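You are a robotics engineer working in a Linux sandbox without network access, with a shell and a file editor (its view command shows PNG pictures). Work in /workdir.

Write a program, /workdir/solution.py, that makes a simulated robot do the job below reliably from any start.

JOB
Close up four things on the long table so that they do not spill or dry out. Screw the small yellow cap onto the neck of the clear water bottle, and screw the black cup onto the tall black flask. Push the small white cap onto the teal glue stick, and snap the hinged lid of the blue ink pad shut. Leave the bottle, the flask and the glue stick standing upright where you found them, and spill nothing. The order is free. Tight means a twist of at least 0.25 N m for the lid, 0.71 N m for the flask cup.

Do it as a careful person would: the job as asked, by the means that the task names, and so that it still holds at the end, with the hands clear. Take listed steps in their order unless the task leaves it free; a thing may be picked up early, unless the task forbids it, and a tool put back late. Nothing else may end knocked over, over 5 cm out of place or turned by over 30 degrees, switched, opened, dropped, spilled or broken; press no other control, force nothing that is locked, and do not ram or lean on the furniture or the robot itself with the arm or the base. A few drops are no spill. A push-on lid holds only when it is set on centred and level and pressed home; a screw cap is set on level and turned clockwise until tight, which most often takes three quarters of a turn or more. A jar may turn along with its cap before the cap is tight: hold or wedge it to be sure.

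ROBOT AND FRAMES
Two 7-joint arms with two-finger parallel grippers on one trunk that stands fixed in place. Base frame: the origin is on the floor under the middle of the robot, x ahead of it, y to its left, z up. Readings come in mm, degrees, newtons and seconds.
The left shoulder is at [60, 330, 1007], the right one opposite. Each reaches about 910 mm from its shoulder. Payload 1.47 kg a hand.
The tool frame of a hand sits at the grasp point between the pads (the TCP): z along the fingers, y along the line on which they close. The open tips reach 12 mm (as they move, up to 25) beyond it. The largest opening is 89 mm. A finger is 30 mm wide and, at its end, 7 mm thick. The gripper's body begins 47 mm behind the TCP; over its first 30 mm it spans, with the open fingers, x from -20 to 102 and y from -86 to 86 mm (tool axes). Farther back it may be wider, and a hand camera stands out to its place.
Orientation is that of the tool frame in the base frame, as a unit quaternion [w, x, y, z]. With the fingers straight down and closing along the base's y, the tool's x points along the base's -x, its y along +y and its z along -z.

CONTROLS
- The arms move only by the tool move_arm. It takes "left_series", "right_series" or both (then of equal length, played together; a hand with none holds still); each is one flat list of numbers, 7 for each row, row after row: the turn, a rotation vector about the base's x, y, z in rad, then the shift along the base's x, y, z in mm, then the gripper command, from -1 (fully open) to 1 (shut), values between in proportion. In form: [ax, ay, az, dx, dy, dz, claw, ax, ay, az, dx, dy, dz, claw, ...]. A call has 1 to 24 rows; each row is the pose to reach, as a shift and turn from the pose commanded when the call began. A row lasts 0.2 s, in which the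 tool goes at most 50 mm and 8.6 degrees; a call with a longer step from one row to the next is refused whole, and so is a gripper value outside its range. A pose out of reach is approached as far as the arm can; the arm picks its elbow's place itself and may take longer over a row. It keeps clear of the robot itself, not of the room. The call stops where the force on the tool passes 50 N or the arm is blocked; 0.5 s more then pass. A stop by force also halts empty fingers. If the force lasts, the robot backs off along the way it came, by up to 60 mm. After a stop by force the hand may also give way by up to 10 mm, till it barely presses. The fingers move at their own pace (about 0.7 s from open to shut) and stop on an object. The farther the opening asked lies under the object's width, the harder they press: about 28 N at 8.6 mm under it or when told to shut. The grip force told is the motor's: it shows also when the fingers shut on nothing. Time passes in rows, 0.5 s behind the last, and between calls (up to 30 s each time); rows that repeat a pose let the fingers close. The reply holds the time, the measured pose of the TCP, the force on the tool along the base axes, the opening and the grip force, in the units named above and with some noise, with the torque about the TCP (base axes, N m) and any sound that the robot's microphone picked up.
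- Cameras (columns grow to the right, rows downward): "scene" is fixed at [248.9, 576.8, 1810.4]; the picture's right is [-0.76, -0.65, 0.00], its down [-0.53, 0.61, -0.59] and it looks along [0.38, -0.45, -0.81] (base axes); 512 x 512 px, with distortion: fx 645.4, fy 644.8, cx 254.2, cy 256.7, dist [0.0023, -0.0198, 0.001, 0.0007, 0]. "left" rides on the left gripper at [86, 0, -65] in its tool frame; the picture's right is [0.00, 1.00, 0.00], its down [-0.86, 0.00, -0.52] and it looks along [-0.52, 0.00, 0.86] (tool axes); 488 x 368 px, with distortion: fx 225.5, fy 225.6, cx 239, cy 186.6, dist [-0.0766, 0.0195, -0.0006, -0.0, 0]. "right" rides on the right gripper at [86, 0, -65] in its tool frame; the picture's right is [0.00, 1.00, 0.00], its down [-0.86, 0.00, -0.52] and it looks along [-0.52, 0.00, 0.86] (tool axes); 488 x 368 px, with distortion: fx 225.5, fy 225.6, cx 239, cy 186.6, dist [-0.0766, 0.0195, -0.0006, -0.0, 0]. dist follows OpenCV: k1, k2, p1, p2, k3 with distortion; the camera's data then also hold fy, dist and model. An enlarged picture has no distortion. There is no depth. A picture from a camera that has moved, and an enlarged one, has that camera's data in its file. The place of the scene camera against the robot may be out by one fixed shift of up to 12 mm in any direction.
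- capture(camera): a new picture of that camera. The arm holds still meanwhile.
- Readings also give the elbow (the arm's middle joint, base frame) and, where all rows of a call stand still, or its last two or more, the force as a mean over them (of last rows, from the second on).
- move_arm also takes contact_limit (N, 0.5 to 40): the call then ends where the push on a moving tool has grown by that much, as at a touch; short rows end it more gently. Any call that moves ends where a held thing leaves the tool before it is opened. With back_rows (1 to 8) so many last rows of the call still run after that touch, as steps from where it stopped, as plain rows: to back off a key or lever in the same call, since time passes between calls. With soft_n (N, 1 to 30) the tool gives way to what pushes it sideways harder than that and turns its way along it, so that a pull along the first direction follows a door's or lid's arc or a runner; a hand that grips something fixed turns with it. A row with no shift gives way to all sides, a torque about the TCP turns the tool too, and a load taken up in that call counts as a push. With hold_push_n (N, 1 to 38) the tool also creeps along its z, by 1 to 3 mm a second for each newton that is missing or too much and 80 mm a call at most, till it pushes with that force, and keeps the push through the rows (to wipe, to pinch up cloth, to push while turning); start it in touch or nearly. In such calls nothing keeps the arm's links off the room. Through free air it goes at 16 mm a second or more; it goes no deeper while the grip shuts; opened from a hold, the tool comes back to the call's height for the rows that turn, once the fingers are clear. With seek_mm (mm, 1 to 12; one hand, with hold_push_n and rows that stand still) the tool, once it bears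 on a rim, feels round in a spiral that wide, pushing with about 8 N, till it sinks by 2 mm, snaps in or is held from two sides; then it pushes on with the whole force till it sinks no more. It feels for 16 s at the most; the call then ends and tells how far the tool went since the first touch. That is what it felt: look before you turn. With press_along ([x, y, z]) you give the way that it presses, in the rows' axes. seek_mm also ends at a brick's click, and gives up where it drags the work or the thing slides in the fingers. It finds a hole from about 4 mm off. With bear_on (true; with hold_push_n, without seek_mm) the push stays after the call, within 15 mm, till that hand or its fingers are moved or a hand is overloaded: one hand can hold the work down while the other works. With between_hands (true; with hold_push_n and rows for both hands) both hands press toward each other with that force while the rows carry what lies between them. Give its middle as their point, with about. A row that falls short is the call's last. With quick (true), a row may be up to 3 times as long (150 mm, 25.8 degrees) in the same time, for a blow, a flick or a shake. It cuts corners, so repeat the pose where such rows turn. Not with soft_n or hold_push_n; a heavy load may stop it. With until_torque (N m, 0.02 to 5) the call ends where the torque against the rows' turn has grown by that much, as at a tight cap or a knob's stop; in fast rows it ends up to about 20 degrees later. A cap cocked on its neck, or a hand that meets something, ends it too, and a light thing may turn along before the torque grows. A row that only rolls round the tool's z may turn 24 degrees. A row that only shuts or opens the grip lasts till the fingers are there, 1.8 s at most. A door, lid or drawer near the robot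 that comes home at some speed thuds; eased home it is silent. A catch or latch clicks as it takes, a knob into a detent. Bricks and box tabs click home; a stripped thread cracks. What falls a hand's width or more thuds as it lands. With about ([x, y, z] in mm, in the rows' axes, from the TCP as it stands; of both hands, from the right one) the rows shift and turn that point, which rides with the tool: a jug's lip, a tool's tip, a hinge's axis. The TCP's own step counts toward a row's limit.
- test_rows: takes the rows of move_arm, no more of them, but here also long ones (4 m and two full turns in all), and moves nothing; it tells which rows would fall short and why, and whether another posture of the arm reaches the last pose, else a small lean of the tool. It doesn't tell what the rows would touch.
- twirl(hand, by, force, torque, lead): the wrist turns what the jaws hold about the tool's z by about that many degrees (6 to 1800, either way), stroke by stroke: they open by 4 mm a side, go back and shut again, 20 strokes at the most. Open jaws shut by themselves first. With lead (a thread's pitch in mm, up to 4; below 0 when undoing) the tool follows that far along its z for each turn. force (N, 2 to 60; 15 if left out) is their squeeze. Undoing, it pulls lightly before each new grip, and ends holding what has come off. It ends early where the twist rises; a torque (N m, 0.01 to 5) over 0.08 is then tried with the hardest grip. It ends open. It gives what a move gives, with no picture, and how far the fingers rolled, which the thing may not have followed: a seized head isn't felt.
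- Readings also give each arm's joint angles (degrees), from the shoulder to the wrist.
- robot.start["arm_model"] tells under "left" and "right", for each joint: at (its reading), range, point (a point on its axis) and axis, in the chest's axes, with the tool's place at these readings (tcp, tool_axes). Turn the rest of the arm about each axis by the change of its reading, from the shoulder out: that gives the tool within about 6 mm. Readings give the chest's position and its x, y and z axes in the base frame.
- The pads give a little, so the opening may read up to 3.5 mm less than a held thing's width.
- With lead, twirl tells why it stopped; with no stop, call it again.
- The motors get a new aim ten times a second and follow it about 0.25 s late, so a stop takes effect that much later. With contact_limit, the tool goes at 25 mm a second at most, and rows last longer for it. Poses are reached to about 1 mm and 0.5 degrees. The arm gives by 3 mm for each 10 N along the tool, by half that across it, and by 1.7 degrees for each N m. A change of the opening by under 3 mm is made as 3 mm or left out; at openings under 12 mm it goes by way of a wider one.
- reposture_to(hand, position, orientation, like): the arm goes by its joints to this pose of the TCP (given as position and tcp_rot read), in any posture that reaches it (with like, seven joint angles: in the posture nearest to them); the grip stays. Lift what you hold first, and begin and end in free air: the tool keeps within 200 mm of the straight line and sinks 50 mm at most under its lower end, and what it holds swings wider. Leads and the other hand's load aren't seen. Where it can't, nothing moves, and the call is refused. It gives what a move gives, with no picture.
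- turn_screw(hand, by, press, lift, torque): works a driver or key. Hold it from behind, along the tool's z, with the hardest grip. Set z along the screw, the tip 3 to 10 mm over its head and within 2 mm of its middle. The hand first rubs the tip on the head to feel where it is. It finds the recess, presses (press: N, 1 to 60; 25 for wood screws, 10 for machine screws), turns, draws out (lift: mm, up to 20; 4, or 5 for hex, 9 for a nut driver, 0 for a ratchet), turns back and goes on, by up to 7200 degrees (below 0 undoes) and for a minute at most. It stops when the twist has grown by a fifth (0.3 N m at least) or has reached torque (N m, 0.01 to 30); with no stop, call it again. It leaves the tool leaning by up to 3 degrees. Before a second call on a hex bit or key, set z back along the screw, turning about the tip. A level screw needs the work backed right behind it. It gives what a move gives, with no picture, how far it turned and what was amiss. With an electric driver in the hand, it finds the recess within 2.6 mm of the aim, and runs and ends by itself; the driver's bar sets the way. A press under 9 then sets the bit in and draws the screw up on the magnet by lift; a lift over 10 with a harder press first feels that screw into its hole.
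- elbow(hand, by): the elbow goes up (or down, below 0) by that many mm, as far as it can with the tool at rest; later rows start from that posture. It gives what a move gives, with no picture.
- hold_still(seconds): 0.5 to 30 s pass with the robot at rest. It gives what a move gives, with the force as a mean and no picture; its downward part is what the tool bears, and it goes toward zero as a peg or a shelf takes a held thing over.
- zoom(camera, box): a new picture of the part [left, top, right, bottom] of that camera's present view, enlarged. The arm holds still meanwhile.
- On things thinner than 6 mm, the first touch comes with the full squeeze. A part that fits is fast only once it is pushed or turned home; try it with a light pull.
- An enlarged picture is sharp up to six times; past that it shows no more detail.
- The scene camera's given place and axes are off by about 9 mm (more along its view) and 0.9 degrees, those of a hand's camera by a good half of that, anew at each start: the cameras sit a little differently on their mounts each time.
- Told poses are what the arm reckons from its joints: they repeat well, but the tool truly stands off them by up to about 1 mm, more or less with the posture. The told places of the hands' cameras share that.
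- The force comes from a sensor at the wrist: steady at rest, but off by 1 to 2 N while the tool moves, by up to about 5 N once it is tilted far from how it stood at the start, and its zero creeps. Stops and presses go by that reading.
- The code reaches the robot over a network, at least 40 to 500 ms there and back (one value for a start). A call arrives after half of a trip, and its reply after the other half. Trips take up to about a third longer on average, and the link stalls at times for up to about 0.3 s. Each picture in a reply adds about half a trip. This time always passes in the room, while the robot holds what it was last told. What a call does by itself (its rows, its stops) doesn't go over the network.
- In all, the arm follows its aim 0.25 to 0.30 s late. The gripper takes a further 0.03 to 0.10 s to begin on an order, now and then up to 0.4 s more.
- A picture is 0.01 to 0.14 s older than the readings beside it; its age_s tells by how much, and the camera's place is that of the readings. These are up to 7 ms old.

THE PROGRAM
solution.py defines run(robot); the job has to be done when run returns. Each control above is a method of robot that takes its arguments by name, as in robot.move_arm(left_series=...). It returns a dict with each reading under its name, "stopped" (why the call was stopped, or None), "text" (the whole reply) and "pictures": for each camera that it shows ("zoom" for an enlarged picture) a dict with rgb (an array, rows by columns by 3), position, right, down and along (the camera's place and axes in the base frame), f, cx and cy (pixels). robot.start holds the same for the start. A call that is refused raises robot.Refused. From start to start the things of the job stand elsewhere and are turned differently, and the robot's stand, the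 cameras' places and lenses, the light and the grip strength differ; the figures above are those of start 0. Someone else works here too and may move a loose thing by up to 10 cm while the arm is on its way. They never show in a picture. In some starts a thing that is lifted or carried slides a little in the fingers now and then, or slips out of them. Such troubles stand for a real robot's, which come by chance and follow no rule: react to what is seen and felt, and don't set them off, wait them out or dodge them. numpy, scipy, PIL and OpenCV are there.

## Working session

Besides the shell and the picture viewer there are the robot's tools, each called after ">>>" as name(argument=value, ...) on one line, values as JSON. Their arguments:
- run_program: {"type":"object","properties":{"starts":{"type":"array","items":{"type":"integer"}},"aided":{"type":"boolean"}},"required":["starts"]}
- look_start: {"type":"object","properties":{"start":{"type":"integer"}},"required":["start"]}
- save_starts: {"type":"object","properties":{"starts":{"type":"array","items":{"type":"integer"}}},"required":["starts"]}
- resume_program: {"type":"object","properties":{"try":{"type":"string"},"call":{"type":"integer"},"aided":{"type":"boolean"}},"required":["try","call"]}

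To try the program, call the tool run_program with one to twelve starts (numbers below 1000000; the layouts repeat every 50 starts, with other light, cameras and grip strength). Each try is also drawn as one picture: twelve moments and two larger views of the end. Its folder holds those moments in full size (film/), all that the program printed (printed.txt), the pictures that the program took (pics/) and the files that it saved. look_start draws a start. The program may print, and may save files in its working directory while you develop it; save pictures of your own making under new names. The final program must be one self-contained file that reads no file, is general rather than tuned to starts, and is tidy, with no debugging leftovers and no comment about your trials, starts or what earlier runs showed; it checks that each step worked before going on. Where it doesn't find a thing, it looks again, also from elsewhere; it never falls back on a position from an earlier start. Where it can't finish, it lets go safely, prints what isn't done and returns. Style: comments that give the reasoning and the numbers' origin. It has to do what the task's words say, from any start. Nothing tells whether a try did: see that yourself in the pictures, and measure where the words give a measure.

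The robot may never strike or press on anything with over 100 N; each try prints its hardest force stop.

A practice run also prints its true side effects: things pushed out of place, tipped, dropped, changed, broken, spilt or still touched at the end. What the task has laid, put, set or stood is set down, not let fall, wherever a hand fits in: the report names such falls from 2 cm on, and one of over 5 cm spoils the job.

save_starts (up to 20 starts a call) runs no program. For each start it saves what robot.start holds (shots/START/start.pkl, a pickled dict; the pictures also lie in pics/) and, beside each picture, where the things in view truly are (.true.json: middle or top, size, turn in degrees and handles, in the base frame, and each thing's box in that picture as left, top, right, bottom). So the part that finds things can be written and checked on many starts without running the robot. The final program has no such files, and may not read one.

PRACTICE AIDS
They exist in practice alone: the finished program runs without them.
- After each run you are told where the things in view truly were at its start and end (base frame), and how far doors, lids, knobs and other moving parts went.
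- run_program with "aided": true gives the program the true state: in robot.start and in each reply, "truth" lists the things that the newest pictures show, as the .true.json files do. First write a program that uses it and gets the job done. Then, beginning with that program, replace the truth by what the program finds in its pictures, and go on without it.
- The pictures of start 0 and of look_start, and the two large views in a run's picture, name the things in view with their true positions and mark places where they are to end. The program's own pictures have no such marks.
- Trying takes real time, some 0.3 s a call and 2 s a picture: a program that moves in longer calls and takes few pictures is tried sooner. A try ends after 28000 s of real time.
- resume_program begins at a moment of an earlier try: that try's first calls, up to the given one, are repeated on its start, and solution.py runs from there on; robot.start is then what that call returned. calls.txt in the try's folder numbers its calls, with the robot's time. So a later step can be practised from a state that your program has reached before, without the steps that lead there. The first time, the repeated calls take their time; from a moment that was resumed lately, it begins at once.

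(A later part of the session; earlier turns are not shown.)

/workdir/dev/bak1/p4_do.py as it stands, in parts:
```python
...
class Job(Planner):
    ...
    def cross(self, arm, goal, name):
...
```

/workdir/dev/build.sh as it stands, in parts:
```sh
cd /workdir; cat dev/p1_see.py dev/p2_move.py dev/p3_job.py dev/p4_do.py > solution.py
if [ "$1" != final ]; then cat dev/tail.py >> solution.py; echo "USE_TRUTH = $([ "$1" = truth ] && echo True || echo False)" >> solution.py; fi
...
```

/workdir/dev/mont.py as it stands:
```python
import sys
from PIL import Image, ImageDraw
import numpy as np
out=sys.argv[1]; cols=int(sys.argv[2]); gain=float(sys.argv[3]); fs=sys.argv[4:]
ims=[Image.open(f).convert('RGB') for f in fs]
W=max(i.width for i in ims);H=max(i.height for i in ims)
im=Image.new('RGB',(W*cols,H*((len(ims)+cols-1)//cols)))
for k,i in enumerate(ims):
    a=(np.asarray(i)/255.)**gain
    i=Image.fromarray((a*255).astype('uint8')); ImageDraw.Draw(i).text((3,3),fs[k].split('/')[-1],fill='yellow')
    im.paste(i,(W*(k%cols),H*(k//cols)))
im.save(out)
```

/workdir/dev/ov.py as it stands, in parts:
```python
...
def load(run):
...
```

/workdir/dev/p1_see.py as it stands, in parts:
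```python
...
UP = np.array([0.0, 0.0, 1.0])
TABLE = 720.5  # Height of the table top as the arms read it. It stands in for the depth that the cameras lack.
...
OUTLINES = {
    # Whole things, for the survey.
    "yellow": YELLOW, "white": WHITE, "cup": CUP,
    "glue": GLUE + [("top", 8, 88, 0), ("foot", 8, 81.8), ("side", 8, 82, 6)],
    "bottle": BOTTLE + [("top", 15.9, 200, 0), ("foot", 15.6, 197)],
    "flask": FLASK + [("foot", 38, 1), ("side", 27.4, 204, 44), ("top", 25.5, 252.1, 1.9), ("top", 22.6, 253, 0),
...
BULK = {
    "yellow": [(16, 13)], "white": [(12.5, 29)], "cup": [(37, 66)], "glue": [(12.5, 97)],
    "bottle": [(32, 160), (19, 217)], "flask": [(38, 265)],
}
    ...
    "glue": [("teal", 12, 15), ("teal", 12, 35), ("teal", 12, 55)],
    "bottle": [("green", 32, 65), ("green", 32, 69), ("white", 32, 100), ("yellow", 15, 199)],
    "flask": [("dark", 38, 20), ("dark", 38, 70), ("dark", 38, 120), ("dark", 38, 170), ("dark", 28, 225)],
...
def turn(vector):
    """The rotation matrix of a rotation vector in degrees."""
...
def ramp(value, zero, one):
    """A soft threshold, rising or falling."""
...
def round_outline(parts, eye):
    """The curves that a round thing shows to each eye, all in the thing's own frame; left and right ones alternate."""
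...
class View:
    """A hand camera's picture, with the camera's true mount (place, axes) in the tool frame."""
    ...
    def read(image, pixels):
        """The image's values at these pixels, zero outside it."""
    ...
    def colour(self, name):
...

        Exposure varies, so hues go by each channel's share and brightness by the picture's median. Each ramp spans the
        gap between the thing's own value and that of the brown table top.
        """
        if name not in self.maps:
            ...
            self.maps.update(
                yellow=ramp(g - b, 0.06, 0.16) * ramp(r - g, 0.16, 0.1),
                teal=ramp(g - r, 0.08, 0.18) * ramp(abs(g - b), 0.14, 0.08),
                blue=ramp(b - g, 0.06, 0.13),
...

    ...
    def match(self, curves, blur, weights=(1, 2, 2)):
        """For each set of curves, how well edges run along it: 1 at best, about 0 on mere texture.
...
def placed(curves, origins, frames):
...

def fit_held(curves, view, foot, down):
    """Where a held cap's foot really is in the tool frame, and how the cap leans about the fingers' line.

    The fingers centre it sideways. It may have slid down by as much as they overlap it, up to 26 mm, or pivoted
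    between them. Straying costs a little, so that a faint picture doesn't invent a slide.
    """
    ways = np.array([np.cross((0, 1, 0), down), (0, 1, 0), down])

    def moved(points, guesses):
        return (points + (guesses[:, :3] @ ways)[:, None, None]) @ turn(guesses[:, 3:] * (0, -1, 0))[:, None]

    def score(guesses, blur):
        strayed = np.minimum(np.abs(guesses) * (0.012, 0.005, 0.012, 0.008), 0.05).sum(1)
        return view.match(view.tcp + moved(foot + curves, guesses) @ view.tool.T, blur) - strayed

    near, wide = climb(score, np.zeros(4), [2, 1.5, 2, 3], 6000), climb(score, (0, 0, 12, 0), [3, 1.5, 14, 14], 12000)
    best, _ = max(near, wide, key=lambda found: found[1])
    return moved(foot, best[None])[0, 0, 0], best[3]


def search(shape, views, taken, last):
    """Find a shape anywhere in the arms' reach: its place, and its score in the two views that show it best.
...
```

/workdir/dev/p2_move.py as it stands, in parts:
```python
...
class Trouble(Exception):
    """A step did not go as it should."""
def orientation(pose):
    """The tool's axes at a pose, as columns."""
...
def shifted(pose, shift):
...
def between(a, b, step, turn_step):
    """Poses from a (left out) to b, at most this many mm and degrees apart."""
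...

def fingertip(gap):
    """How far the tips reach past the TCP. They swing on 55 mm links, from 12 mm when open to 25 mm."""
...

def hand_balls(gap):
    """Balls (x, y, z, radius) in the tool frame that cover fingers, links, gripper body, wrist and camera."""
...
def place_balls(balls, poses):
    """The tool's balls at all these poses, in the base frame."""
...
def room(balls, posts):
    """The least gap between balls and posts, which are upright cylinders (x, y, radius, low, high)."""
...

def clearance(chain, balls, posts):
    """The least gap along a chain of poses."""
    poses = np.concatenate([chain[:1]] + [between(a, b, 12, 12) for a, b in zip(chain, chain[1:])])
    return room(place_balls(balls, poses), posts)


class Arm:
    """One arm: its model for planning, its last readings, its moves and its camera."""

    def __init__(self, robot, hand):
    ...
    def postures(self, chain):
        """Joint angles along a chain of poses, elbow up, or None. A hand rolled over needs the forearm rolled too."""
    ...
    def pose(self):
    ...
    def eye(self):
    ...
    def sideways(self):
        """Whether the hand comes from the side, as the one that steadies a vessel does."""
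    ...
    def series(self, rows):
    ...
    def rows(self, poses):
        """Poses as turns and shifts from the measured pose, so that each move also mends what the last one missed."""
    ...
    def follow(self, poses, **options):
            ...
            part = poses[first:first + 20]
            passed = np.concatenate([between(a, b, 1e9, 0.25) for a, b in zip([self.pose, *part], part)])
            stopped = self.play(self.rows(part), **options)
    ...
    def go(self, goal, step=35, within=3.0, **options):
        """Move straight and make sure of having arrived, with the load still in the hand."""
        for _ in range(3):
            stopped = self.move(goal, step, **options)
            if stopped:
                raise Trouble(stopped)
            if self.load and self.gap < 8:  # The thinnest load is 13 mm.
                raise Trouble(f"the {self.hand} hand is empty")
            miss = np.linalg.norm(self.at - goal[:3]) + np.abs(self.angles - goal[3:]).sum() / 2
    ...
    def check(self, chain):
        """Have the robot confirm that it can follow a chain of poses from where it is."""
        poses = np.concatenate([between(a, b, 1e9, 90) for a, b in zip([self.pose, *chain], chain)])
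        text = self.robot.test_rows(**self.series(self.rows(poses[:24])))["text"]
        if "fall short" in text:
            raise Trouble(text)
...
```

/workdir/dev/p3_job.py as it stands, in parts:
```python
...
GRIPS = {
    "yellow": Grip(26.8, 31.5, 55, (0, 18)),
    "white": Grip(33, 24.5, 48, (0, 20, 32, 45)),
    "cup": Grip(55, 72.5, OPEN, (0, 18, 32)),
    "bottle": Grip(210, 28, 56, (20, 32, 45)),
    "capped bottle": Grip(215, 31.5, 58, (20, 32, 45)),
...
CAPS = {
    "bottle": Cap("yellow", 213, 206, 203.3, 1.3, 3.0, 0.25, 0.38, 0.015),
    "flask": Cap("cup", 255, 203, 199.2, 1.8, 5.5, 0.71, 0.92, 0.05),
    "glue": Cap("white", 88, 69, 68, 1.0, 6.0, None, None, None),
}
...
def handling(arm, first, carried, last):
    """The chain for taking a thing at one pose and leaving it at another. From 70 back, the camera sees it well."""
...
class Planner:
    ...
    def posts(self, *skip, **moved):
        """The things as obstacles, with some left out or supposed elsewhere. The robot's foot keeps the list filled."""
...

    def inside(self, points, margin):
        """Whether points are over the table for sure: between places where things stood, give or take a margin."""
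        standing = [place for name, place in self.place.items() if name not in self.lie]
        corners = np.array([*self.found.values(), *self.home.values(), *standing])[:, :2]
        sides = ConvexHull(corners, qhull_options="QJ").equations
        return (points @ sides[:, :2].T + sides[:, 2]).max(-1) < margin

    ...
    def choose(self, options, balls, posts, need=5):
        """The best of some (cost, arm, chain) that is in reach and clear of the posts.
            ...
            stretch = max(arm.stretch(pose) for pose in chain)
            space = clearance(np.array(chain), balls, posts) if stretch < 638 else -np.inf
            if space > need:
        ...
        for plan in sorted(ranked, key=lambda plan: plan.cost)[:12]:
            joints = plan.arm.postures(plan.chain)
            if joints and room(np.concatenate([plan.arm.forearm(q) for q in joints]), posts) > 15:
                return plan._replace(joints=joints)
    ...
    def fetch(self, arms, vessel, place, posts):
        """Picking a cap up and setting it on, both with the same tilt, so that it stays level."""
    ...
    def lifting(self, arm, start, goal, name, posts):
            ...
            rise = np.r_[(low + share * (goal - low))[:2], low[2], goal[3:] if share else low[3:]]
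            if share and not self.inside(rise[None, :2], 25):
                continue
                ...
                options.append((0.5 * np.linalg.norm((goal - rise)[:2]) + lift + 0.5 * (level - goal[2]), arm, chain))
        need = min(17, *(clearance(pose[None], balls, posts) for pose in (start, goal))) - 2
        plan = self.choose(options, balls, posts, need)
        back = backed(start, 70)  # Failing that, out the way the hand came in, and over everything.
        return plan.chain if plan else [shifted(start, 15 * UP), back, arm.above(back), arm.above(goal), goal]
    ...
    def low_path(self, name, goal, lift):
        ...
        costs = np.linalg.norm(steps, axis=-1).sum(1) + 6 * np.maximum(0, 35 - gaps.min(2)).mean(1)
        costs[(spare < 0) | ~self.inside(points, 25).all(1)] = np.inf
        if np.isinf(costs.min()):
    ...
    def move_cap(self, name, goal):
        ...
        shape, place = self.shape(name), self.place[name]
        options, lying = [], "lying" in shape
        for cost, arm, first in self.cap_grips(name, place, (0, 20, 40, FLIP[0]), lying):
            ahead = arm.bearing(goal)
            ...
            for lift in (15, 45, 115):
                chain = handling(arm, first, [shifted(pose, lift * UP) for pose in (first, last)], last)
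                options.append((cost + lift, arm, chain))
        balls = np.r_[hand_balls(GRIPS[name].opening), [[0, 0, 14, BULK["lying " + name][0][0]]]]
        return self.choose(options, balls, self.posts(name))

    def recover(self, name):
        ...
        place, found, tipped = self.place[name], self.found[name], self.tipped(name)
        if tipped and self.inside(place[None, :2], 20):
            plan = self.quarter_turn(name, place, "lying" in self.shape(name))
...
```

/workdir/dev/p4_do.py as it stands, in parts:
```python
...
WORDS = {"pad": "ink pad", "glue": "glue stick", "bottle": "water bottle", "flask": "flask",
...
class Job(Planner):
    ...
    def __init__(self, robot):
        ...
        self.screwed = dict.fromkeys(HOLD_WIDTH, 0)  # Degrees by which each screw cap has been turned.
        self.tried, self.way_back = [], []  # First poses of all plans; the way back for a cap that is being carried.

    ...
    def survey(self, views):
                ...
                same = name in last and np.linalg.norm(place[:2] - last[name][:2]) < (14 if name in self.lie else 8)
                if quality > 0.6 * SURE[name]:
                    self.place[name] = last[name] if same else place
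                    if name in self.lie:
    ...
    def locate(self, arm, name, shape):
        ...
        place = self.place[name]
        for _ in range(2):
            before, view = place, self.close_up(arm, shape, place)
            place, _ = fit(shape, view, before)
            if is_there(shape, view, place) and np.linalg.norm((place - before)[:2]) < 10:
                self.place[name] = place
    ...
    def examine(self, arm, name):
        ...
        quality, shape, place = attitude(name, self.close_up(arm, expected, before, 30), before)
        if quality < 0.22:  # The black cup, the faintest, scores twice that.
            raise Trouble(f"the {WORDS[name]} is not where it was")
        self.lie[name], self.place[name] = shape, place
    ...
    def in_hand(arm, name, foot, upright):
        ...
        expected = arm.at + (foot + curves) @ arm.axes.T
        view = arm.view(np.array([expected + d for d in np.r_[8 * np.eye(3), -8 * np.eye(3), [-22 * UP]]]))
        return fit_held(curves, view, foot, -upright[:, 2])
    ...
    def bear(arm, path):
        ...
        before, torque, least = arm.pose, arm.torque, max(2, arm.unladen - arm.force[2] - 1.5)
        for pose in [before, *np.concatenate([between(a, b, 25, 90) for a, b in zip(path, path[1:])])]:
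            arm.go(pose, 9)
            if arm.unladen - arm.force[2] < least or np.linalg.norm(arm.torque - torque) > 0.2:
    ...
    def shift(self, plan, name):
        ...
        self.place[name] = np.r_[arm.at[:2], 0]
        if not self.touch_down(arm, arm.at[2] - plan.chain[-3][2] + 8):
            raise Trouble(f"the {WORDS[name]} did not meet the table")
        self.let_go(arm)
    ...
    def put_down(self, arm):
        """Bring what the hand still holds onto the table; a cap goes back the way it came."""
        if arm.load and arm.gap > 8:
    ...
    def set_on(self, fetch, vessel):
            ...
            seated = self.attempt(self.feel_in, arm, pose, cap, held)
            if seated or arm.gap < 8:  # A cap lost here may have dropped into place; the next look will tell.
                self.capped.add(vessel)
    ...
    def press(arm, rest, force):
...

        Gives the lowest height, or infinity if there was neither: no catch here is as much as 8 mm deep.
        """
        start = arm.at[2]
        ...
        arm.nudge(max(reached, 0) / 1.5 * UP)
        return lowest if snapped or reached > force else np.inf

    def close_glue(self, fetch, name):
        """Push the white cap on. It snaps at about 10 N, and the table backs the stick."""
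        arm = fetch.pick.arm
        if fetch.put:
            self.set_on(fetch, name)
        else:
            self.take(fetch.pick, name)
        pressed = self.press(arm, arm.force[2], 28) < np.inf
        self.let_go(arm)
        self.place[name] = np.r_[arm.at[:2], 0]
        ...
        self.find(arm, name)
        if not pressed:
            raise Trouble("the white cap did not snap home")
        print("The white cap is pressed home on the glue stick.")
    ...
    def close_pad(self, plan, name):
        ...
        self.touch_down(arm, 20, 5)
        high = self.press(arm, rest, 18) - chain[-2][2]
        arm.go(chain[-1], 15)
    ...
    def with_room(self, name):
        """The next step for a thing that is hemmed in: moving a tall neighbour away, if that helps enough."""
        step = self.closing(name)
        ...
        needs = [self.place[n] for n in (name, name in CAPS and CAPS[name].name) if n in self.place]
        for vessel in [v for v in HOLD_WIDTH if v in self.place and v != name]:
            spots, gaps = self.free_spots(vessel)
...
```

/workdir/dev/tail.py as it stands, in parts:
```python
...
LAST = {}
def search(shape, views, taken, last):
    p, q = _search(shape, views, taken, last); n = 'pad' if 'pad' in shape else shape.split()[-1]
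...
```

```bash
cd /workdir && P=runs/034_start80/pics; python dev/mont.py dev/m.png 4 0.7 $P/074_zoom.png $P/137_zoom.png $P/241_zoom.png $P/297_zoom.png $P/439_zoom.png runs/033_start65/pics/284_zoom.png runs/033_start65/pics/339_zoom.png runs/034_start81/pics/035_zoom.png
```

```text
(no output)
```

View /workdir/dev/m.png

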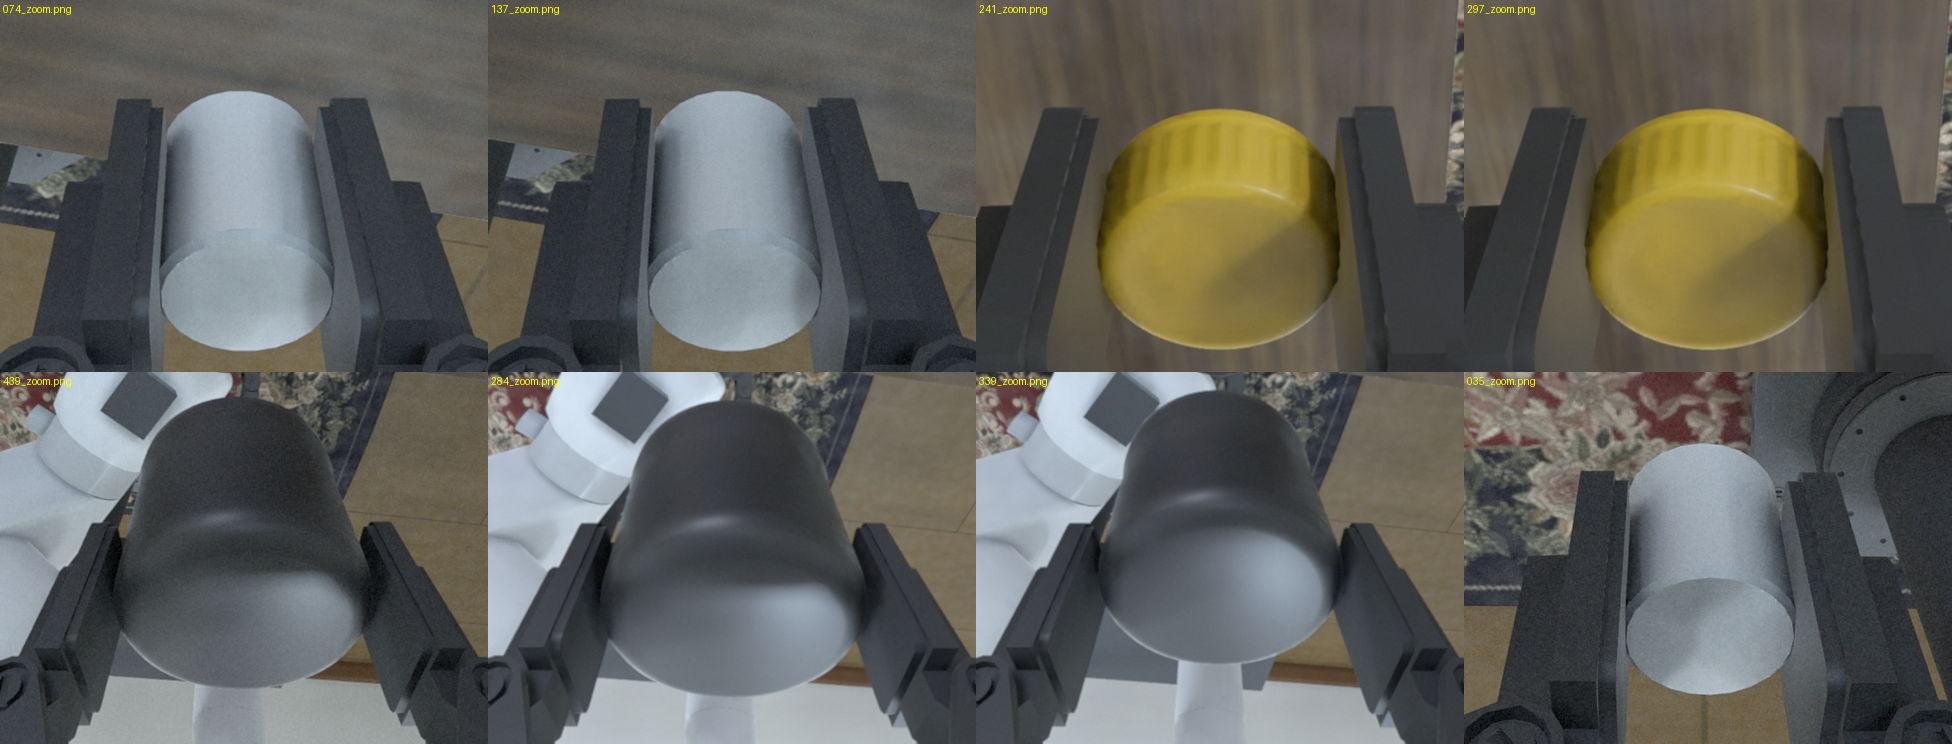

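```bash
cd /workdir && cat > dev/t_held3.py <<'E'
exec(open('dev/t_78.py').read().split("if __name__")[0])
import time
def fit_held2(curves, view, foot, down, N=20000):
    ways = np.array([np.cross((0, 1, 0), down), (0, 1, 0), down])
    middle = curves.mean((0, 1, 2))
    def moved(points, guesses):
        return placed(points - middle, foot + middle + guesses[:, :3] @ ways, turn(guesses[:, 3:] * (0, 1, 0)))
    def score(guesses, blur):
        strayed = np.minimum(np.abs(guesses) * (0.012, 0.005, 0.012, 0.008), 0.05).sum(1)
        return view.match(view.tcp + moved(curves, guesses) @ view.tool.T, blur) - strayed
    fits = [climb(score, centre, span, n) for centre, span, n in
            (((0, 0, 0, 0), [2, 1.5, 2, 3], 4000), ((0, 0, 3, 0), [2, 1.5, 23, 3], 8000), ((0, 0, 3, 0), [16, 1.5, 23, 14], N))]
    best, q = max(fits, key=lambda f: f[1])
    return moved(np.zeros((1, 1, 1, 3)), best[None])[0, 0, 0], best[3], q
H=pickle.load(open('dev/held.pkl','rb')); R=np.random.default_rng(1)
for h in H:
    if '78/302' in h['d']+'/'+h['f']: h['mount']=pickle.load(open('dev/m78.pkl','rb'))
def do(h,lie=(0,0,0),lean=0):
    up=turn([0,-lean,0])@h['upright']; foot=h['foot']-np.array(lie); m=h['mount']
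    c=round_outline(OUTLINES[h['n']],((m[0]-foot)@up)[None])@up.T
    f,l,q=fit_held2(c,View(h['pic'],m),foot,-up[:,2]); return np.r_[f-h['foot'],l-lean,q]
np.set_printoptions(precision=2,suppress=True,linewidth=200)
if __name__=='__main__':
  t0=time.time()
  for h in H:
    if h['q']<0.35: print(h['d'][9:],h['f'],h['n'],do(h))
  print(time.time()-t0)
  for n in ('yellow','white','cup'):
    G=[h for h in H if h['n']==n and h['q']>0.35][::2]
    for tag,f in (('none',lambda:((0,0,0),0)),('z',lambda:((0,0,R.choice([-1,1])*R.uniform(4,16)),0)),('any',lambda:((R.uniform(-12,12),0,R.uniform(-14,14)),R.uniform(-10,10)))):
        E=np.array([do(h,*f()) for h in G]); print(n,tag,'mean',E.mean(0),'sd',E.std(0),'max',abs(E).max(0)[:4],'minq',E[:,4].min().round(2),flush=True)
E
timeout 580 python dev/t_held3.py
```

```text
start65 339_zoom cup [-0.6   0.11 11.41 -0.72  0.4 ]
start78 302_zoom yellow [-0.31  0.19 -8.33 -0.66  0.52]
start80 074_zoom white [ 0.6  -0.17 -5.24  0.43  0.36]
start80 137_zoom white [ 0.68 -0.07 -5.52  0.    0.37]
start80 241_zoom yellow [-0.67  0.05 -4.81 -1.4   0.64]
start80 297_zoom yellow [-0.6   0.08 -4.9  -1.39  0.64]
start80 439_zoom cup [-0.08  0.53  4.05  0.01  0.38]
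7.353904724121094
yellow none mean [-0.01  0.13 -0.35 -1.22  0.7 ] sd [0.28 0.14 0.38 0.37 0.02] max [0.5  0.41 1.27 1.95] minq 0.67
yellow z mean [-0.03  0.13 -0.32 -1.27  0.65] sd [0.34 0.14 0.37 0.38 0.01] max [0.61 0.4  1.04 2.11] minq 0.63
yellow any mean [ 0.01  0.04 -0.37 -1.37  0.58] sd [1.42 0.25 1.48 2.09 0.05] max [3.23 0.69 4.11 6.45] minq 0.48
white none mean [0.25 0.14 0.21 0.28 0.49] sd [0.25 0.18 0.57 0.25 0.04] max [0.66 0.49 1.13 0.7 ] minq 0.41
white z mean [0.12 0.13 0.37 0.31 0.43] sd [0.52 0.17 0.86 0.23 0.02] max [1.4  0.48 2.51 0.7 ] minq 0.37
white any mean [0.29 0.14 0.18 0.28 0.38] sd [0.27 0.18 0.62 0.3  0.04] max [0.6  0.5  1.14 0.93] minq 0.33
cup none mean [-0.11  0.    0.65  0.14  0.48] sd [0.57 0.18 0.74 0.42 0.03] max [1.41 0.29 2.23 0.75] minq 0.42
cup z mean [-0.07  0.04  0.65  0.07  0.43] sd [0.65 0.23 0.77 0.75 0.04] max [1.42 0.5  2.26 1.42] minq 0.37
cup any mean [-0.86  0.02  0.71 -0.32  0.37] sd [1.98 0.25 1.33 2.94 0.05] max [6.97 0.5  3.69 7.69] minq 0.27
```

```bash
cd /workdir && for d in runs/03[234]_*; do echo -n "${d:14}: "; awk '{printf "%s", ($4=="move_arm"?"m":$4=="hold_still"?"h":$4=="zoom"?"z":$4=="reposture_to"?"R":".")}' $d/calls.txt | python -c "
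import sys,re
s=sys.stdin.read()
print([m.group(1).count('hhhmhhh') for m in re.finditer(r'zz([mh]+)',s) if len(m.group(1))>5][:7])"; done | paste - - - -
cat > dev/t_held4.py <<'E'
exec(open('dev/t_held3.py').read().split("if __name__")[0])
for h in H:
    if any(s in h['d'] for s in ('61','63','71')): print(h['d'][9:],h['f'],h['n'],round(h['tilt']),do(h))
E
python dev/t_held4.py
```

```text
61: [0, 0, 4, 2]	62: [0, 0, 0]	63: [4, 0, 0, 0]	64: [0, 0, 0]
65: [0, 1, 4, 0]	66: [0, 0, 0]	67: [0, 0, 0]	68: [0, 0, 0]
69: [2, 0, 0]	70: [0, 0, 0]	71: [0, 0, 4, 2]	72: [0, 0, 0]
73: [0, 0, 0]	74: [0, 0, 0]	75: [0, 1, 0]	76: [0, 0, 0]
77: [2, 1, 0]	78: [0, 0, 0, 0, 0, 0, 0]	79: [0, 2, 0]	80: [4, 1, 4, 2, 0]
81: [0, 0, 0]	82: [0, 0, 0]	83: [0, 0, 0]	84: [0, 0, 0]Traceback (most recent call last):
  File "/workdir/dev/t_held4.py", line 1, in <module>
    exec(open('dev/t_held3.py').read().split("if __name__")[0])
    ~~~~^^^^^^^^^^^^^^^^^^^^^^^^^^^^^^^^^^^^^^^^^^^^^^^^^^^^^^^
  File "<string>", line 1
    exec(open('dev/t_78.py').read().split("
                                          ^
SyntaxError: unterminated string literal (detected at line 1)
```

```bash
cd /workdir && cat > dev/t_held4.py <<'E'
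exec(open('dev/t_held3.py').read().split("\nif __name__")[0])
for h in H:
    if any(s in h['d'] for s in ('61','63','71','69','77','79')): print(h['d'][9:],h['f'],h['n'],round(h['tilt']),do(h))
E
python dev/t_held4.py; for s in 032_start61:275:276 033_start63:076:077 033_start71:219:220; do IFS=: read d a b <<< $s; echo runs/$d/pics/${a}_zoom.png runs/$d/pics/${b}_zoom.png; done | xargs python dev/mont.py dev/m.png 3 0.7
```

```text
start61 035_zoom white 0 [0.27 0.1  0.23 0.01 0.49]
start61 157_zoom yellow 0 [ 0.41  0.09 -0.2  -1.4   0.68]
start61 276_zoom cup 32 [-0.45  0.29  0.8   0.05  0.49]
start61 332_zoom cup 32 [-0.47  0.39  1.3   0.33  0.5 ]
start63 077_zoom white 20 [ 0.48  0.1  -0.2   0.1   0.5 ]
start63 136_zoom white 20 [ 0.28 -0.02 -0.62 -0.01  0.47]
start63 229_zoom yellow 0 [-0.34  0.13 -0.64 -0.65  0.68]
start63 328_zoom cup 0 [-1.13  0.03  1.44  0.3   0.47]
start69 072_zoom white 20 [ 0.35 -0.05 -0.27  0.61  0.55]
start69 177_zoom yellow 0 [ 0.09  0.06 -0.03 -1.95  0.69]
start69 296_zoom cup 0 [ 0.01 -0.16  0.14  0.02  0.53]
start71 081_zoom yellow 0 [-0.03 -0.08 -0.63 -1.    0.69]
start71 149_zoom cup 18 [-0.3  -0.02  0.9   0.04  0.44]
start71 220_zoom white 20 [-0.   -0.16  1.13  0.39  0.52]
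start71 278_zoom white 20 [-0.18 -0.17  0.39  0.85  0.5 ]
start77 037_zoom white 0 [ 0.77 -0.1  -1.85  0.35  0.51]
start77 202_zoom yellow 0 [-0.15  0.11 -1.27 -1.43  0.69]
start77 346_zoom cup 32 [-0.04 -0.05 -0.5  -0.81  0.45]
start79 074_zoom white 20 [ 0.27  0.14 -0.62  0.17  0.48]
start79 157_zoom yellow 0 [-0.09  0.14  0.36 -0.96  0.68]
start79 304_zoom cup 0 [-0.16  0.05  0.06  0.59  0.45]
```

View /workdir/dev/m.png

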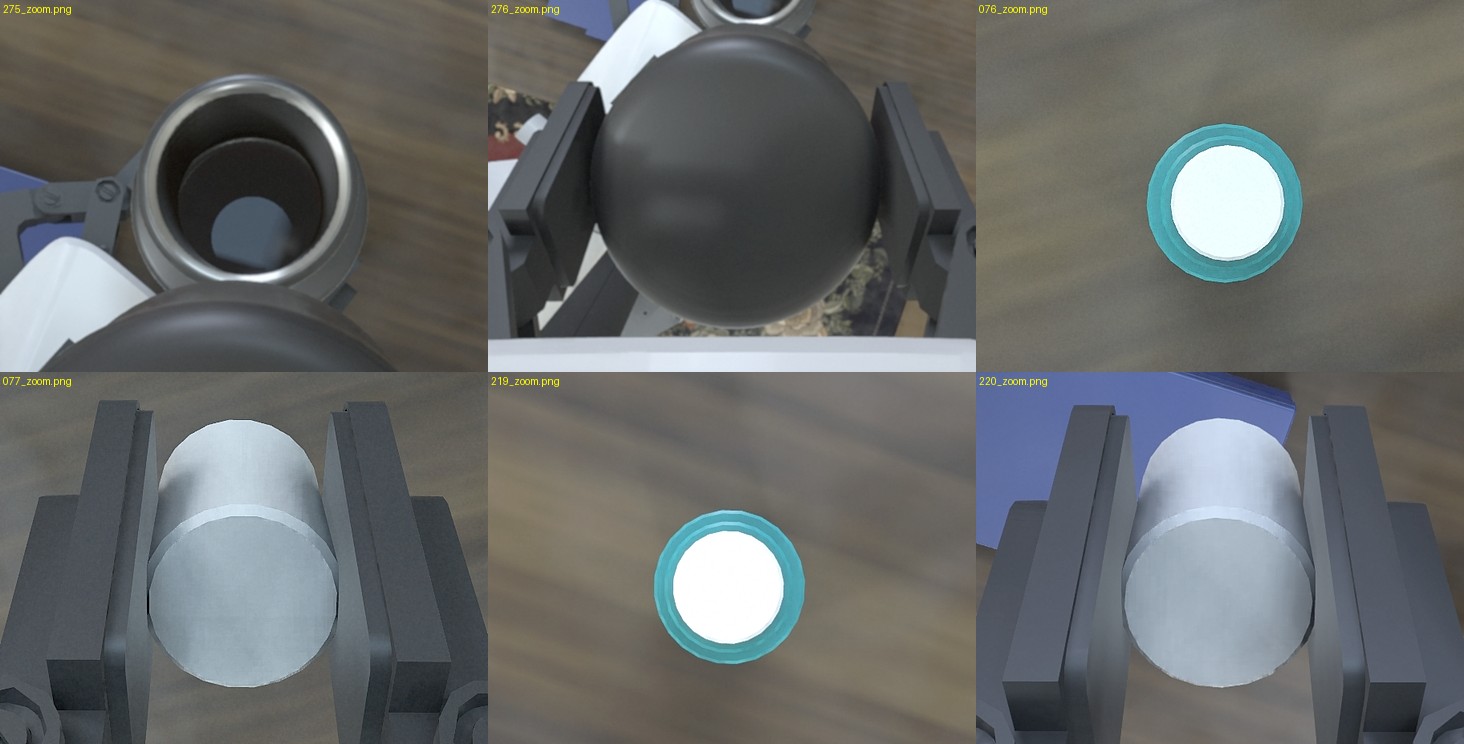

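```bash
cd /workdir && python - <<'E'
def sub(f,a,b):
    s=open(f).read(); assert s.count(a)==1,(f,a,s.count(a)); open(f,'w').write(s.replace(a,b))
f='dev/p1_see.py'
sub(f,'''("white", 32, 100), ("yellow", 15, 199)],''','''("white", 32, 100), ("yellowish", 15, 199)],''')
sub(f,'''gap between the thing's own value and that of the brown table top.
''','''gap between the thing's own value and that of the brown table top, or of light wood in the case of yellow.
''')
sub(f,'''                yellow=ramp(g - b, 0.06, 0.16) * ramp(r - g, 0.16, 0.1),
''','''                yellow=ramp(g - b, 0.14, 0.21) * ramp(r - g, 0.16, 0.1),
                yellowish=ramp(g - b, 0.06, 0.16) * ramp(r - g, 0.16, 0.1),  # A thin ring blurs into what is behind.
''')
s=open(f).read(); a=s.index('def fit_held'); b=s.index('def search(')
s=s[:a]+'''def fit_held(curves, view, foot, down):
    """Where a held cap's foot really is in the tool frame, and how the cap leans about the fingers' line.

    The fingers centre it sideways. Between them it may have stayed put, slid along its axis by as much as they overlap
    it, or moved and pivoted anyhow. Straying costs a little, so that a faint picture doesn't invent a slide.
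    """
    ways, middle = np.array([np.cross((0, 1, 0), down), (0, 1, 0), down]), curves.mean((0, 1, 2))

    def moved(points, guesses):
        return placed(points - middle, foot + middle + guesses[:, :3] @ ways, turn(guesses[:, 3:] * (0, 1, 0)))

    def score(guesses, blur):
        strayed = np.minimum(np.abs(guesses) * (0.012, 0.005, 0.012, 0.008), 0.05).sum(1)
        return view.match(view.tcp + moved(curves, guesses) @ view.tool.T, blur) - strayed

    searches = ((2, 1.5, 2, 3), 4000), ((2, 1.5, 24, 3), 8000), ((16, 1.5, 24, 14), 20000)
    best, _ = max((climb(score, np.zeros(4), *search) for search in searches), key=lambda found: found[1])
    return moved(np.zeros((1, 1, 1, 3)), best[None])[0, 0, 0], best[3]


'''+s[b:]
s=s.replace("*search) for search in searches)","*size) for size in sizes)").replace("    searches = ((2","    sizes = ((2")
open(f,'w').write(s)

f='dev/p3_job.py'
sub(f,'''    def inside(self, points, margin):
        """Whether points are over the table for sure: between places where things stood, give or take a margin."""
        standing = [place for name, place in self.place.items() if name not in self.lie]
        corners = np.array([*self.found.values(), *self.home.values(), *standing])[:, :2]
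        sides = ConvexHull(corners, qhull_options="QJ").equations
''','''    def inside(self, points, margin, *more):
        """Whether points are over the table for sure: between places where things stood, give or take a margin."""
        stood = np.array([*self.found.values(), *self.home.values(), *more])[:, None, :2]
        sides = ConvexHull(np.concatenate(stood + [(0, 0), (1, 0), (0, 1)])).equations  # Even one place spans an area.
''')
sub(f,"~self.inside(points, 25).all(1)","~self.inside(points, 25, self.place[name]).all(1)")
sub(f,"if share and not self.inside(rise[None, :2], 25):","if share and not self.inside(rise[:2], 25, self.place[name]):")
sub(f,"if tipped and self.inside(place[None, :2], 20):","if tipped and self.inside(place[:2], 20):")
sub(f,'''            joints = plan.arm.postures(plan.chain)
''','''            joints = plan.arm.postures(densely(plan.chain, 100, 180))
''')
sub(f,'''        options, lying = [], "lying" in shape
''','''        options, lying, posts = [], "lying" in shape, self.posts(name)
        balls = np.r_[hand_balls(GRIPS[name].opening), [[0, 0, 14, BULK["lying " + name][0][0]]]]
''')
sub(f,'''                chain = handling(arm, first, [shifted(pose, lift * UP) for pose in (first, last)], last)
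                options.append((cost + lift, arm, chain))
        balls = np.r_[hand_balls(GRIPS[name].opening), [[0, 0, 14, BULK["lying " + name][0][0]]]]
        return self.choose(options, balls, self.posts(name))
''','''                carried = shifted(np.array([first, last]), lift * UP)
                if clearance(carried, balls, posts) > passing_room(carried, balls, posts):
                    options.append((cost + lift, arm, handling(arm, first, carried, last)))
        return self.choose(options, balls, posts)
''')
sub(f,'''        need = min(17, *(clearance(pose[None], balls, posts) for pose in (start, goal))) - 2
        plan = self.choose(options, balls, posts, need)
''','''        plan = self.choose(options, balls, posts, passing_room((start, goal), balls, posts))
''')
f='dev/p2_move.py'
sub(f,'''def clearance(chain, balls, posts):
    """The least gap along a chain of poses."""
    poses = np.concatenate([chain[:1]] + [between(a, b, 12, 12) for a, b in zip(chain, chain[1:])])
    return room(place_balls(balls, poses), posts)
''','''def clearance(chain, balls, posts):
    """The least gap along a chain of poses."""
    return room(place_balls(balls, densely(chain, 12, 12)), posts)


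def passing_room(ends, balls, posts):
    """The gap to keep in passing: 15 mm cover the errors of survey and model, unless either end has less itself."""
    return min(17, room(place_balls(balls, np.array(ends)), posts)) - 2
''')
sub(f,'''def fingertip(gap):''','''def densely(chain, step, turn_step):
    """A chain of poses with more of them between its own."""
    return np.concatenate([chain[:1]] + [between(a, b, step, turn_step) for a, b in zip(chain, chain[1:])])


def fingertip(gap):''')
sub(f,'''        poses = np.concatenate([between(a, b, 1e9, 90) for a, b in zip([self.pose, *chain], chain)])
        text = self.robot.test_rows(**self.series(self.rows(poses[:24])))["text"]
''','''        poses = densely([self.pose, *chain], 1e9, 90)[1:25]
        text = self.robot.test_rows(**self.series(self.rows(poses)))["text"]
''')
sub(f,'''np.concatenate([between(a, b, 1e9, 0.25) for a, b in zip([self.pose, *part], part)])''','''densely([self.pose, *part], 1e9, 0.25)''')
sub('dev/p3_job.py',"clearance(np.array(chain), balls, posts) if","clearance(chain, balls, posts) if")

f='dev/p4_do.py'
sub(f,'''                if quality > 0.6 * SURE[name]:
''','''                # Only a cap can roll off; the rest stay within the 10 cm by which someone may move them.
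                plausible = name in loose or name not in self.found or self.inside(place[:2], 120)
                if plausible and quality > 0.6 * SURE[name]:
''')
sub(f,'''        if quality < 0.22:  # The black cup, the faintest, scores twice that.
''','''        if quality < 1.6 * SURE[name]:  # From this close, a true cap scores over twice its mark.
''')
sub(f,'''np.r_[8 * np.eye(3), -8 * np.eye(3), [-22 * UP]]''','''np.r_[10 * np.eye(3), -10 * np.eye(3), [22 * UP, -22 * UP]]''')
sub(f,'''        view = arm.view(np.array([expected + d for d in np.r_[10 * np.eye(3), -10 * np.eye(3), [22 * UP, -22 * UP]]]))
''','''        view = arm.view(np.array([expected + sign * slide for sign in (1, -1) for slide in np.diag([10, 10, 22])]))
''')
sub(f,'''        for pose in [before, *np.concatenate([between(a, b, 25, 90) for a, b in zip(path, path[1:])])]:
''','''        for pose in densely(path, 25, 90):
''')
sub(f,'''        if not self.touch_down(arm, arm.at[2] - plan.chain[-3][2] + 8):
''','''        if not self.touch_down(arm, arm.at[2] - plan.chain[-3][2] + 25):  # It may have slid up in the fingers.
            self.way_back = lifted[::-1]
''')
sub(f,'''"""Bring what the hand still holds onto the table; a cap goes back the way it came."""''','''"""Bring what the hand still holds onto the table; if there may be none below, back the way it came."""''')
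sub(f,"the way back for a cap that is being carried.","the way back for what is being carried.")
sub(f,'''        for _ in range(2):
            self.find(arm, vessel)
            held, lean = self.in_hand(arm, cap.name, foot, upright)
''','''        for _ in range(3):
            self.find(arm, vessel)
            held, lean = self.in_hand(arm, cap.name, foot, upright)
            if fingertip(arm.gap) - held[2] > 7:  # The tips would land on the vessel before the cap is in.
                raise Trouble(f"the {WORDS[cap.name]} has slid too far up between the fingers")
''')
sub(f,'''            if seated or arm.gap < 8:''','''            if seated and cap.rim - cap.seated < 25:  # A slide since the look could have faked so short a way in.
                held, _ = self.in_hand(arm, cap.name, foot, upright)
                seated = (arm.at + arm.axes @ held)[2] < TABLE + cap.seated + cap.slack
            if seated or arm.gap < 8:''')
sub(f,'''        Gives the lowest height, or infinity if there was neither: no catch here is as much as 8 mm deep.
''','''        Gives the lowest height and whether it snapped. With neither, the height is infinite: no catch is 8 mm deep.
''')
sub(f,'''        return lowest if snapped or reached > force else np.inf
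''','''        return lowest if snapped or reached > force else np.inf, snapped
''')
sub(f,'''        """Push the white cap on. It snaps at about 10 N, and the table backs the stick."""
''','''        """Push the white cap on. It snaps at about 10 N, and the table backs the stick.

        Without the sound, only a firm press from a fresh grip counts: the fingertips may have borne the first one.
        """
''')
sub(f,'''        pressed = self.press(arm, arm.force[2], 28) < np.inf
''','''        lowest, snapped = self.press(arm, arm.force[2], 28)
''')
sub(f,'''        if not pressed:
''','''        if not snapped and (fetch.put or lowest == np.inf):
''')
sub(f,"high = self.press(arm, rest, 18) - chain","high = self.press(arm, rest, 18)[0] - chain")
sub(f,'''        """The next step for a thing that is hemmed in: moving a tall neighbour away, if that helps enough."""''','''        """The next step for a thing or a cap that is hemmed in: moving a tall vessel away, if that helps enough."""''')
sub(f,"if v in self.place and v != name]:","if v in self.place]:")
E
cat >> dev/tail.py <<'E'
_fi = Job.feel_in
def feel_in(self, arm, pose, cap, foot):
    v = [k for k, c in CAPS.items() if c is cap][0]
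    print(f"  #{self.robot.n} feel_in {cap.name} aim-true {r1((pose[:3] + orientation(pose) @ foot - tr(v))[:2])} yaw {pose[3]:.0f} tilt {pose[4]:.0f}")
    td, feel, F = self.touch_down, arm.feel, []
    def t(*a):
        p0 = arm.at + arm.axes @ foot; o = td(*a); p = arm.at + arm.axes @ foot
        print(f"     from {r1(p0[:2] - self.place[v][:2])} to {r1(p[:2] - self.place[v][:2])} z {p[2] - TABLE:.1f} F{r1(arm.force)}"); return o
    def f():
        F.append(feel())
        if len(F) % 2 == 0:
            fo, to = F[-2] - F[-1]; print('       F', r1(fo), 'at', r1(np.cross(UP, 1000 * to - np.cross(arm.axes @ foot, fo))[:2] / max(fo[2], .1)))
        return F[-1]
    self.touch_down, arm.feel = t, f
    try: return _fi(self, arm, pose, cap, foot)
    finally: del self.touch_down, arm.feel
Job.feel_in = feel_in
E
sed -i "/^wrap(Arm, 'feel'/d" dev/tail.py
bash dev/build.sh log; awk 'length>120' dev/p?_*.py; timeout 500 python dev/t_plan.py "range(0,50,7)" 2>&1 | tail -20 | cut -c1-250
```

```text
0 P9 G32 b> B124 b< f> F80 f< 13s 
7 G9 P15 b> B123 b< f> F73 f< 15s 
14 P9 G41 b> B122 b< F124 7s 
21 P34 B128 F109 G74 7s 
28 P9 G13 b> B122 b< f> F77 f< 11s 
35 P9 G41 b> B124 b< f> F73 f< 11s 
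42 P0 G0 b> B120 b< f> F85 f< 12s 
49 P9 G34 B124 f> F73 f< 5s 
```

>>> run_program(starts=[61,63,71,80,77,79], aided=true)

```text
start 61: the program ran to its end; ended at 550 s after 309 calls; force stops 0; side effects: none; picture: runs/040_start61/film.png
truly, at the start (base frame, mm): water bottle middle [722.0, 314.0, 826.0], turned -101.0 degrees; vacuum flask middle [736.0, -185.0, 846.0], turned -17.0 degrees; glue stick middle [693.0, 137.0, 764.0], turned -37.0 degrees; ink pad lid middle [667.0, -10.0, 764.0], turned to 100.0 degrees (shut 0.0, open 174.0); flask cup middle [580.0, -246.0, 753.0], turned -90.0 degrees
truly, at the end (base frame, mm): water bottle middle [721.0, 315.0, 826.0], turned -102.0 degrees; vacuum flask middle [736.0, -185.0, 846.0], turned -23.0 degrees; glue stick middle [694.0, 137.0, 764.0], turned -37.0 degrees; ink pad lid middle [620.0, -12.0, 734.0], turned to -0.0 degrees (shut 0.0, open 174.0); lid middle [721.0, 315.0, 930.0], turned -88.0 degrees; flask cup middle [736.0, -185.0, 952.0], turned -77.0 degrees
truly, parts that move: ink pad lid turns from 0 (shut) to 174 (open) degrees: 100 at the start, -0 to 100 on the way, -0 at the end; kitchen scale tare button slides from 0 (shut) to 2 (open) mm: -0 at the start, -0 to -0 on the way, -0 at the end; dial turns from 0 (shut) to 355 (open) degrees: 0 at the start, 0 to 0 on the way, 0 at the end

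start 63: the program ran to its end; ended at 580 s after 301 calls; force stops 0; side effects: none; picture: runs/040_start63/film.png
truly, at the start (base frame, mm): water bottle middle [545.0, 450.0, 826.0], turned -176.0 degrees; vacuum flask middle [553.0, -227.0, 846.0], turned -111.0 degrees; glue stick middle [717.0, 128.0, 764.0], turned 29.0 degrees; ink pad lid middle [667.0, -110.0, 764.0], turned to 100.0 degrees (shut 0.0, open 174.0)
truly, at the end (base frame, mm): water bottle middle [547.0, 449.0, 826.0], turned -175.0 degrees; vacuum flask middle [552.0, -228.0, 846.0], turned -112.0 degrees; glue stick middle [718.0, 127.0, 764.0], turned 29.0 degrees; ink pad lid middle [621.0, -111.0, 734.0], turned to -0.0 degrees (shut 0.0, open 174.0); lid middle [547.0, 449.0, 930.0], turned -94.0 degrees; flask cup middle [552.0, -228.0, 952.0], turned -74.0 degrees
truly, parts that move: ink pad lid turns from 0 (shut) to 174 (open) degrees: 100 at the start, -0 to 100 on the way, -0 at the end; kitchen scale tare button slides from 0 (shut) to 2 (open) mm: -0 at the start, -0 to -0 on the way, -0 at the end; dial turns from 0 (shut) to 355 (open) degrees: 0 at the start, 0 to 0 on the way, 0 at the end

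start 71: the program ran to its end; ended at 601 s after 328 calls; force stops 0; side effects: none; picture: runs/040_start71/film.png
truly, at the start (base frame, mm): water bottle middle [524.0, 196.0, 826.0], turned 25.0 degrees; vacuum flask middle [493.0, -300.0, 846.0], turned 115.0 degrees; glue stick middle [681.0, -116.0, 764.0], turned -126.0 degrees; ink pad lid middle [617.0, -110.0, 764.0], turned to 100.0 degrees (shut 0.0, open 174.0); glue stick cap middle [530.0, 110.0, 734.0], turned -90.0 degrees
truly, at the end (base frame, mm): water bottle middle [524.0, 196.0, 826.0], turned 24.0 degrees; vacuum flask middle [493.0, -300.0, 846.0], turned 113.0 degrees; glue stick middle [681.0, -115.0, 764.0], turned -126.0 degrees; ink pad lid middle [572.0, -109.0, 734.0], turned to -0.0 degrees (shut 0.0, open 174.0); flask cup middle [493.0, -300.0, 952.0], turned -144.0 degrees; lid middle [524.0, 196.0, 930.0], turned 129.0 degrees
truly, parts that move: ink pad lid turns from 0 (shut) to 174 (open) degrees: 100 at the start, -0 to 100 on the way, -0 at the end; kitchen scale tare button slides from 0 (shut) to 2 (open) mm: -0 at the start, -0 to -0 on the way, -0 at the end; dial turns from 0 (shut) to 355 (open) degrees: 0 at the start, 0 to 0 on the way, 0 at the end

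start 80: the program ran to its end; ended at 592 s after 334 calls; force stops 0; side effects: none; picture: runs/040_start80/film.png
truly, at the start (base frame, mm): water bottle middle [586.0, -6.0, 826.0], turned -86.0 degrees; vacuum flask middle [728.0, -391.0, 846.0], turned 31.0 degrees; glue stick middle [690.0, -186.0, 764.0], turned -46.0 degrees; ink pad lid middle [667.0, -110.0, 764.0], turned to 100.0 degrees (shut 0.0, open 174.0)
truly, at the end (base frame, mm): water bottle middle [587.0, -6.0, 826.0], turned -87.0 degrees; vacuum flask middle [729.0, -391.0, 846.0], turned 17.0 degrees; glue stick middle [689.0, -186.0, 764.0], turned -46.0 degrees; ink pad lid middle [621.0, -109.0, 734.0], turned to -0.0 degrees (shut 0.0, open 174.0); flask cup middle [729.0, -391.0, 952.0], turned -73.0 degrees
truly, parts that move: ink pad lid turns from 0 (shut) to 174 (open) degrees: 100 at the start, -0 to 100 on the way, -0 at the end; kitchen scale tare button slides from 0 (shut) to 2 (open) mm: -0 at the start, -0 to -0 on the way, -0 at the end; dial turns from 0 (shut) to 355 (open) degrees: 0 at the start, 0 to 0 on the way, 0 at the end

start 77: the program ran to its end; ended at 933 s after 429 calls; force stops 0; side effects: none; picture: runs/040_start77/film.png
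truly, at the start (base frame, mm): water bottle middle [675.0, 561.0, 826.0], turned -154.0 degrees; vacuum flask middle [710.0, -286.0, 846.0], turned 174.0 degrees; glue stick middle [649.0, 280.0, 764.0], turned -139.0 degrees; ink pad lid middle [667.0, -10.0, 764.0], turned to 100.0 degrees (shut 0.0, open 174.0)
truly, at the end (base frame, mm): water bottle middle [674.0, 561.0, 826.0], turned -150.0 degrees; vacuum flask middle [711.0, -286.0, 846.0], turned 174.0 degrees; glue stick middle [649.0, 279.0, 764.0], turned -139.0 degrees; ink pad lid middle [621.0, -11.0, 734.0], turned to -0.0 degrees (shut 0.0, open 174.0); flask cup middle [711.0, -286.0, 952.0], turned -102.0 degrees; lid middle [674.0, 561.0, 930.0], turned -104.0 degrees
truly, parts that move: ink pad lid turns from 0 (shut) to 174 (open) degrees: 100 at the start, -0 to 100 on the way, -0 at the end; kitchen scale tare button slides from 0 (shut) to 2 (open) mm: -0 at the start, -0 to -0 on the way, -0 at the end; dial turns from 0 (shut) to 355 (open) degrees: 0 at the start, 0 to 0 on the way, 0 at the end

start 79: the program ran to its end; ended at 688 s after 368 calls; force stops 0; side effects: none; picture: runs/040_start79/film.png
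truly, at the start (base frame, mm): water bottle middle [700.0, 178.0, 826.0], turned 16.0 degrees; vacuum flask middle [769.0, -401.0, 846.0], turned -24.0 degrees; glue stick middle [652.0, 94.0, 764.0], turned -68.0 degrees; ink pad lid middle [667.0, -10.0, 764.0], turned to 100.0 degrees (shut 0.0, open 174.0)
truly, at the end (base frame, mm): water bottle middle [701.0, 178.0, 826.0], turned 17.0 degrees; vacuum flask middle [768.0, -400.0, 846.0], turned -24.0 degrees; glue stick middle [653.0, 95.0, 764.0], turned -69.0 degrees; ink pad lid middle [621.0, -11.0, 734.0], turned to -0.0 degrees (shut 0.0, open 174.0); flask cup middle [768.0, -400.0, 952.0], turned -57.0 degrees; lid middle [701.0, 178.0, 930.0], turned -101.0 degrees
truly, parts that move: ink pad lid turns from 0 (shut) to 174 (open) degrees: 100 at the start, -0 to 100 on the way, -0 at the end; kitchen scale tare button slides from 0 (shut) to 2 (open) mm: -0 at the start, -0 to -0 on the way, -0 at the end; dial turns from 0 (shut) to 355 (open) degrees: 0 at the start, 0 to 0 on the way, 0 at the end
```

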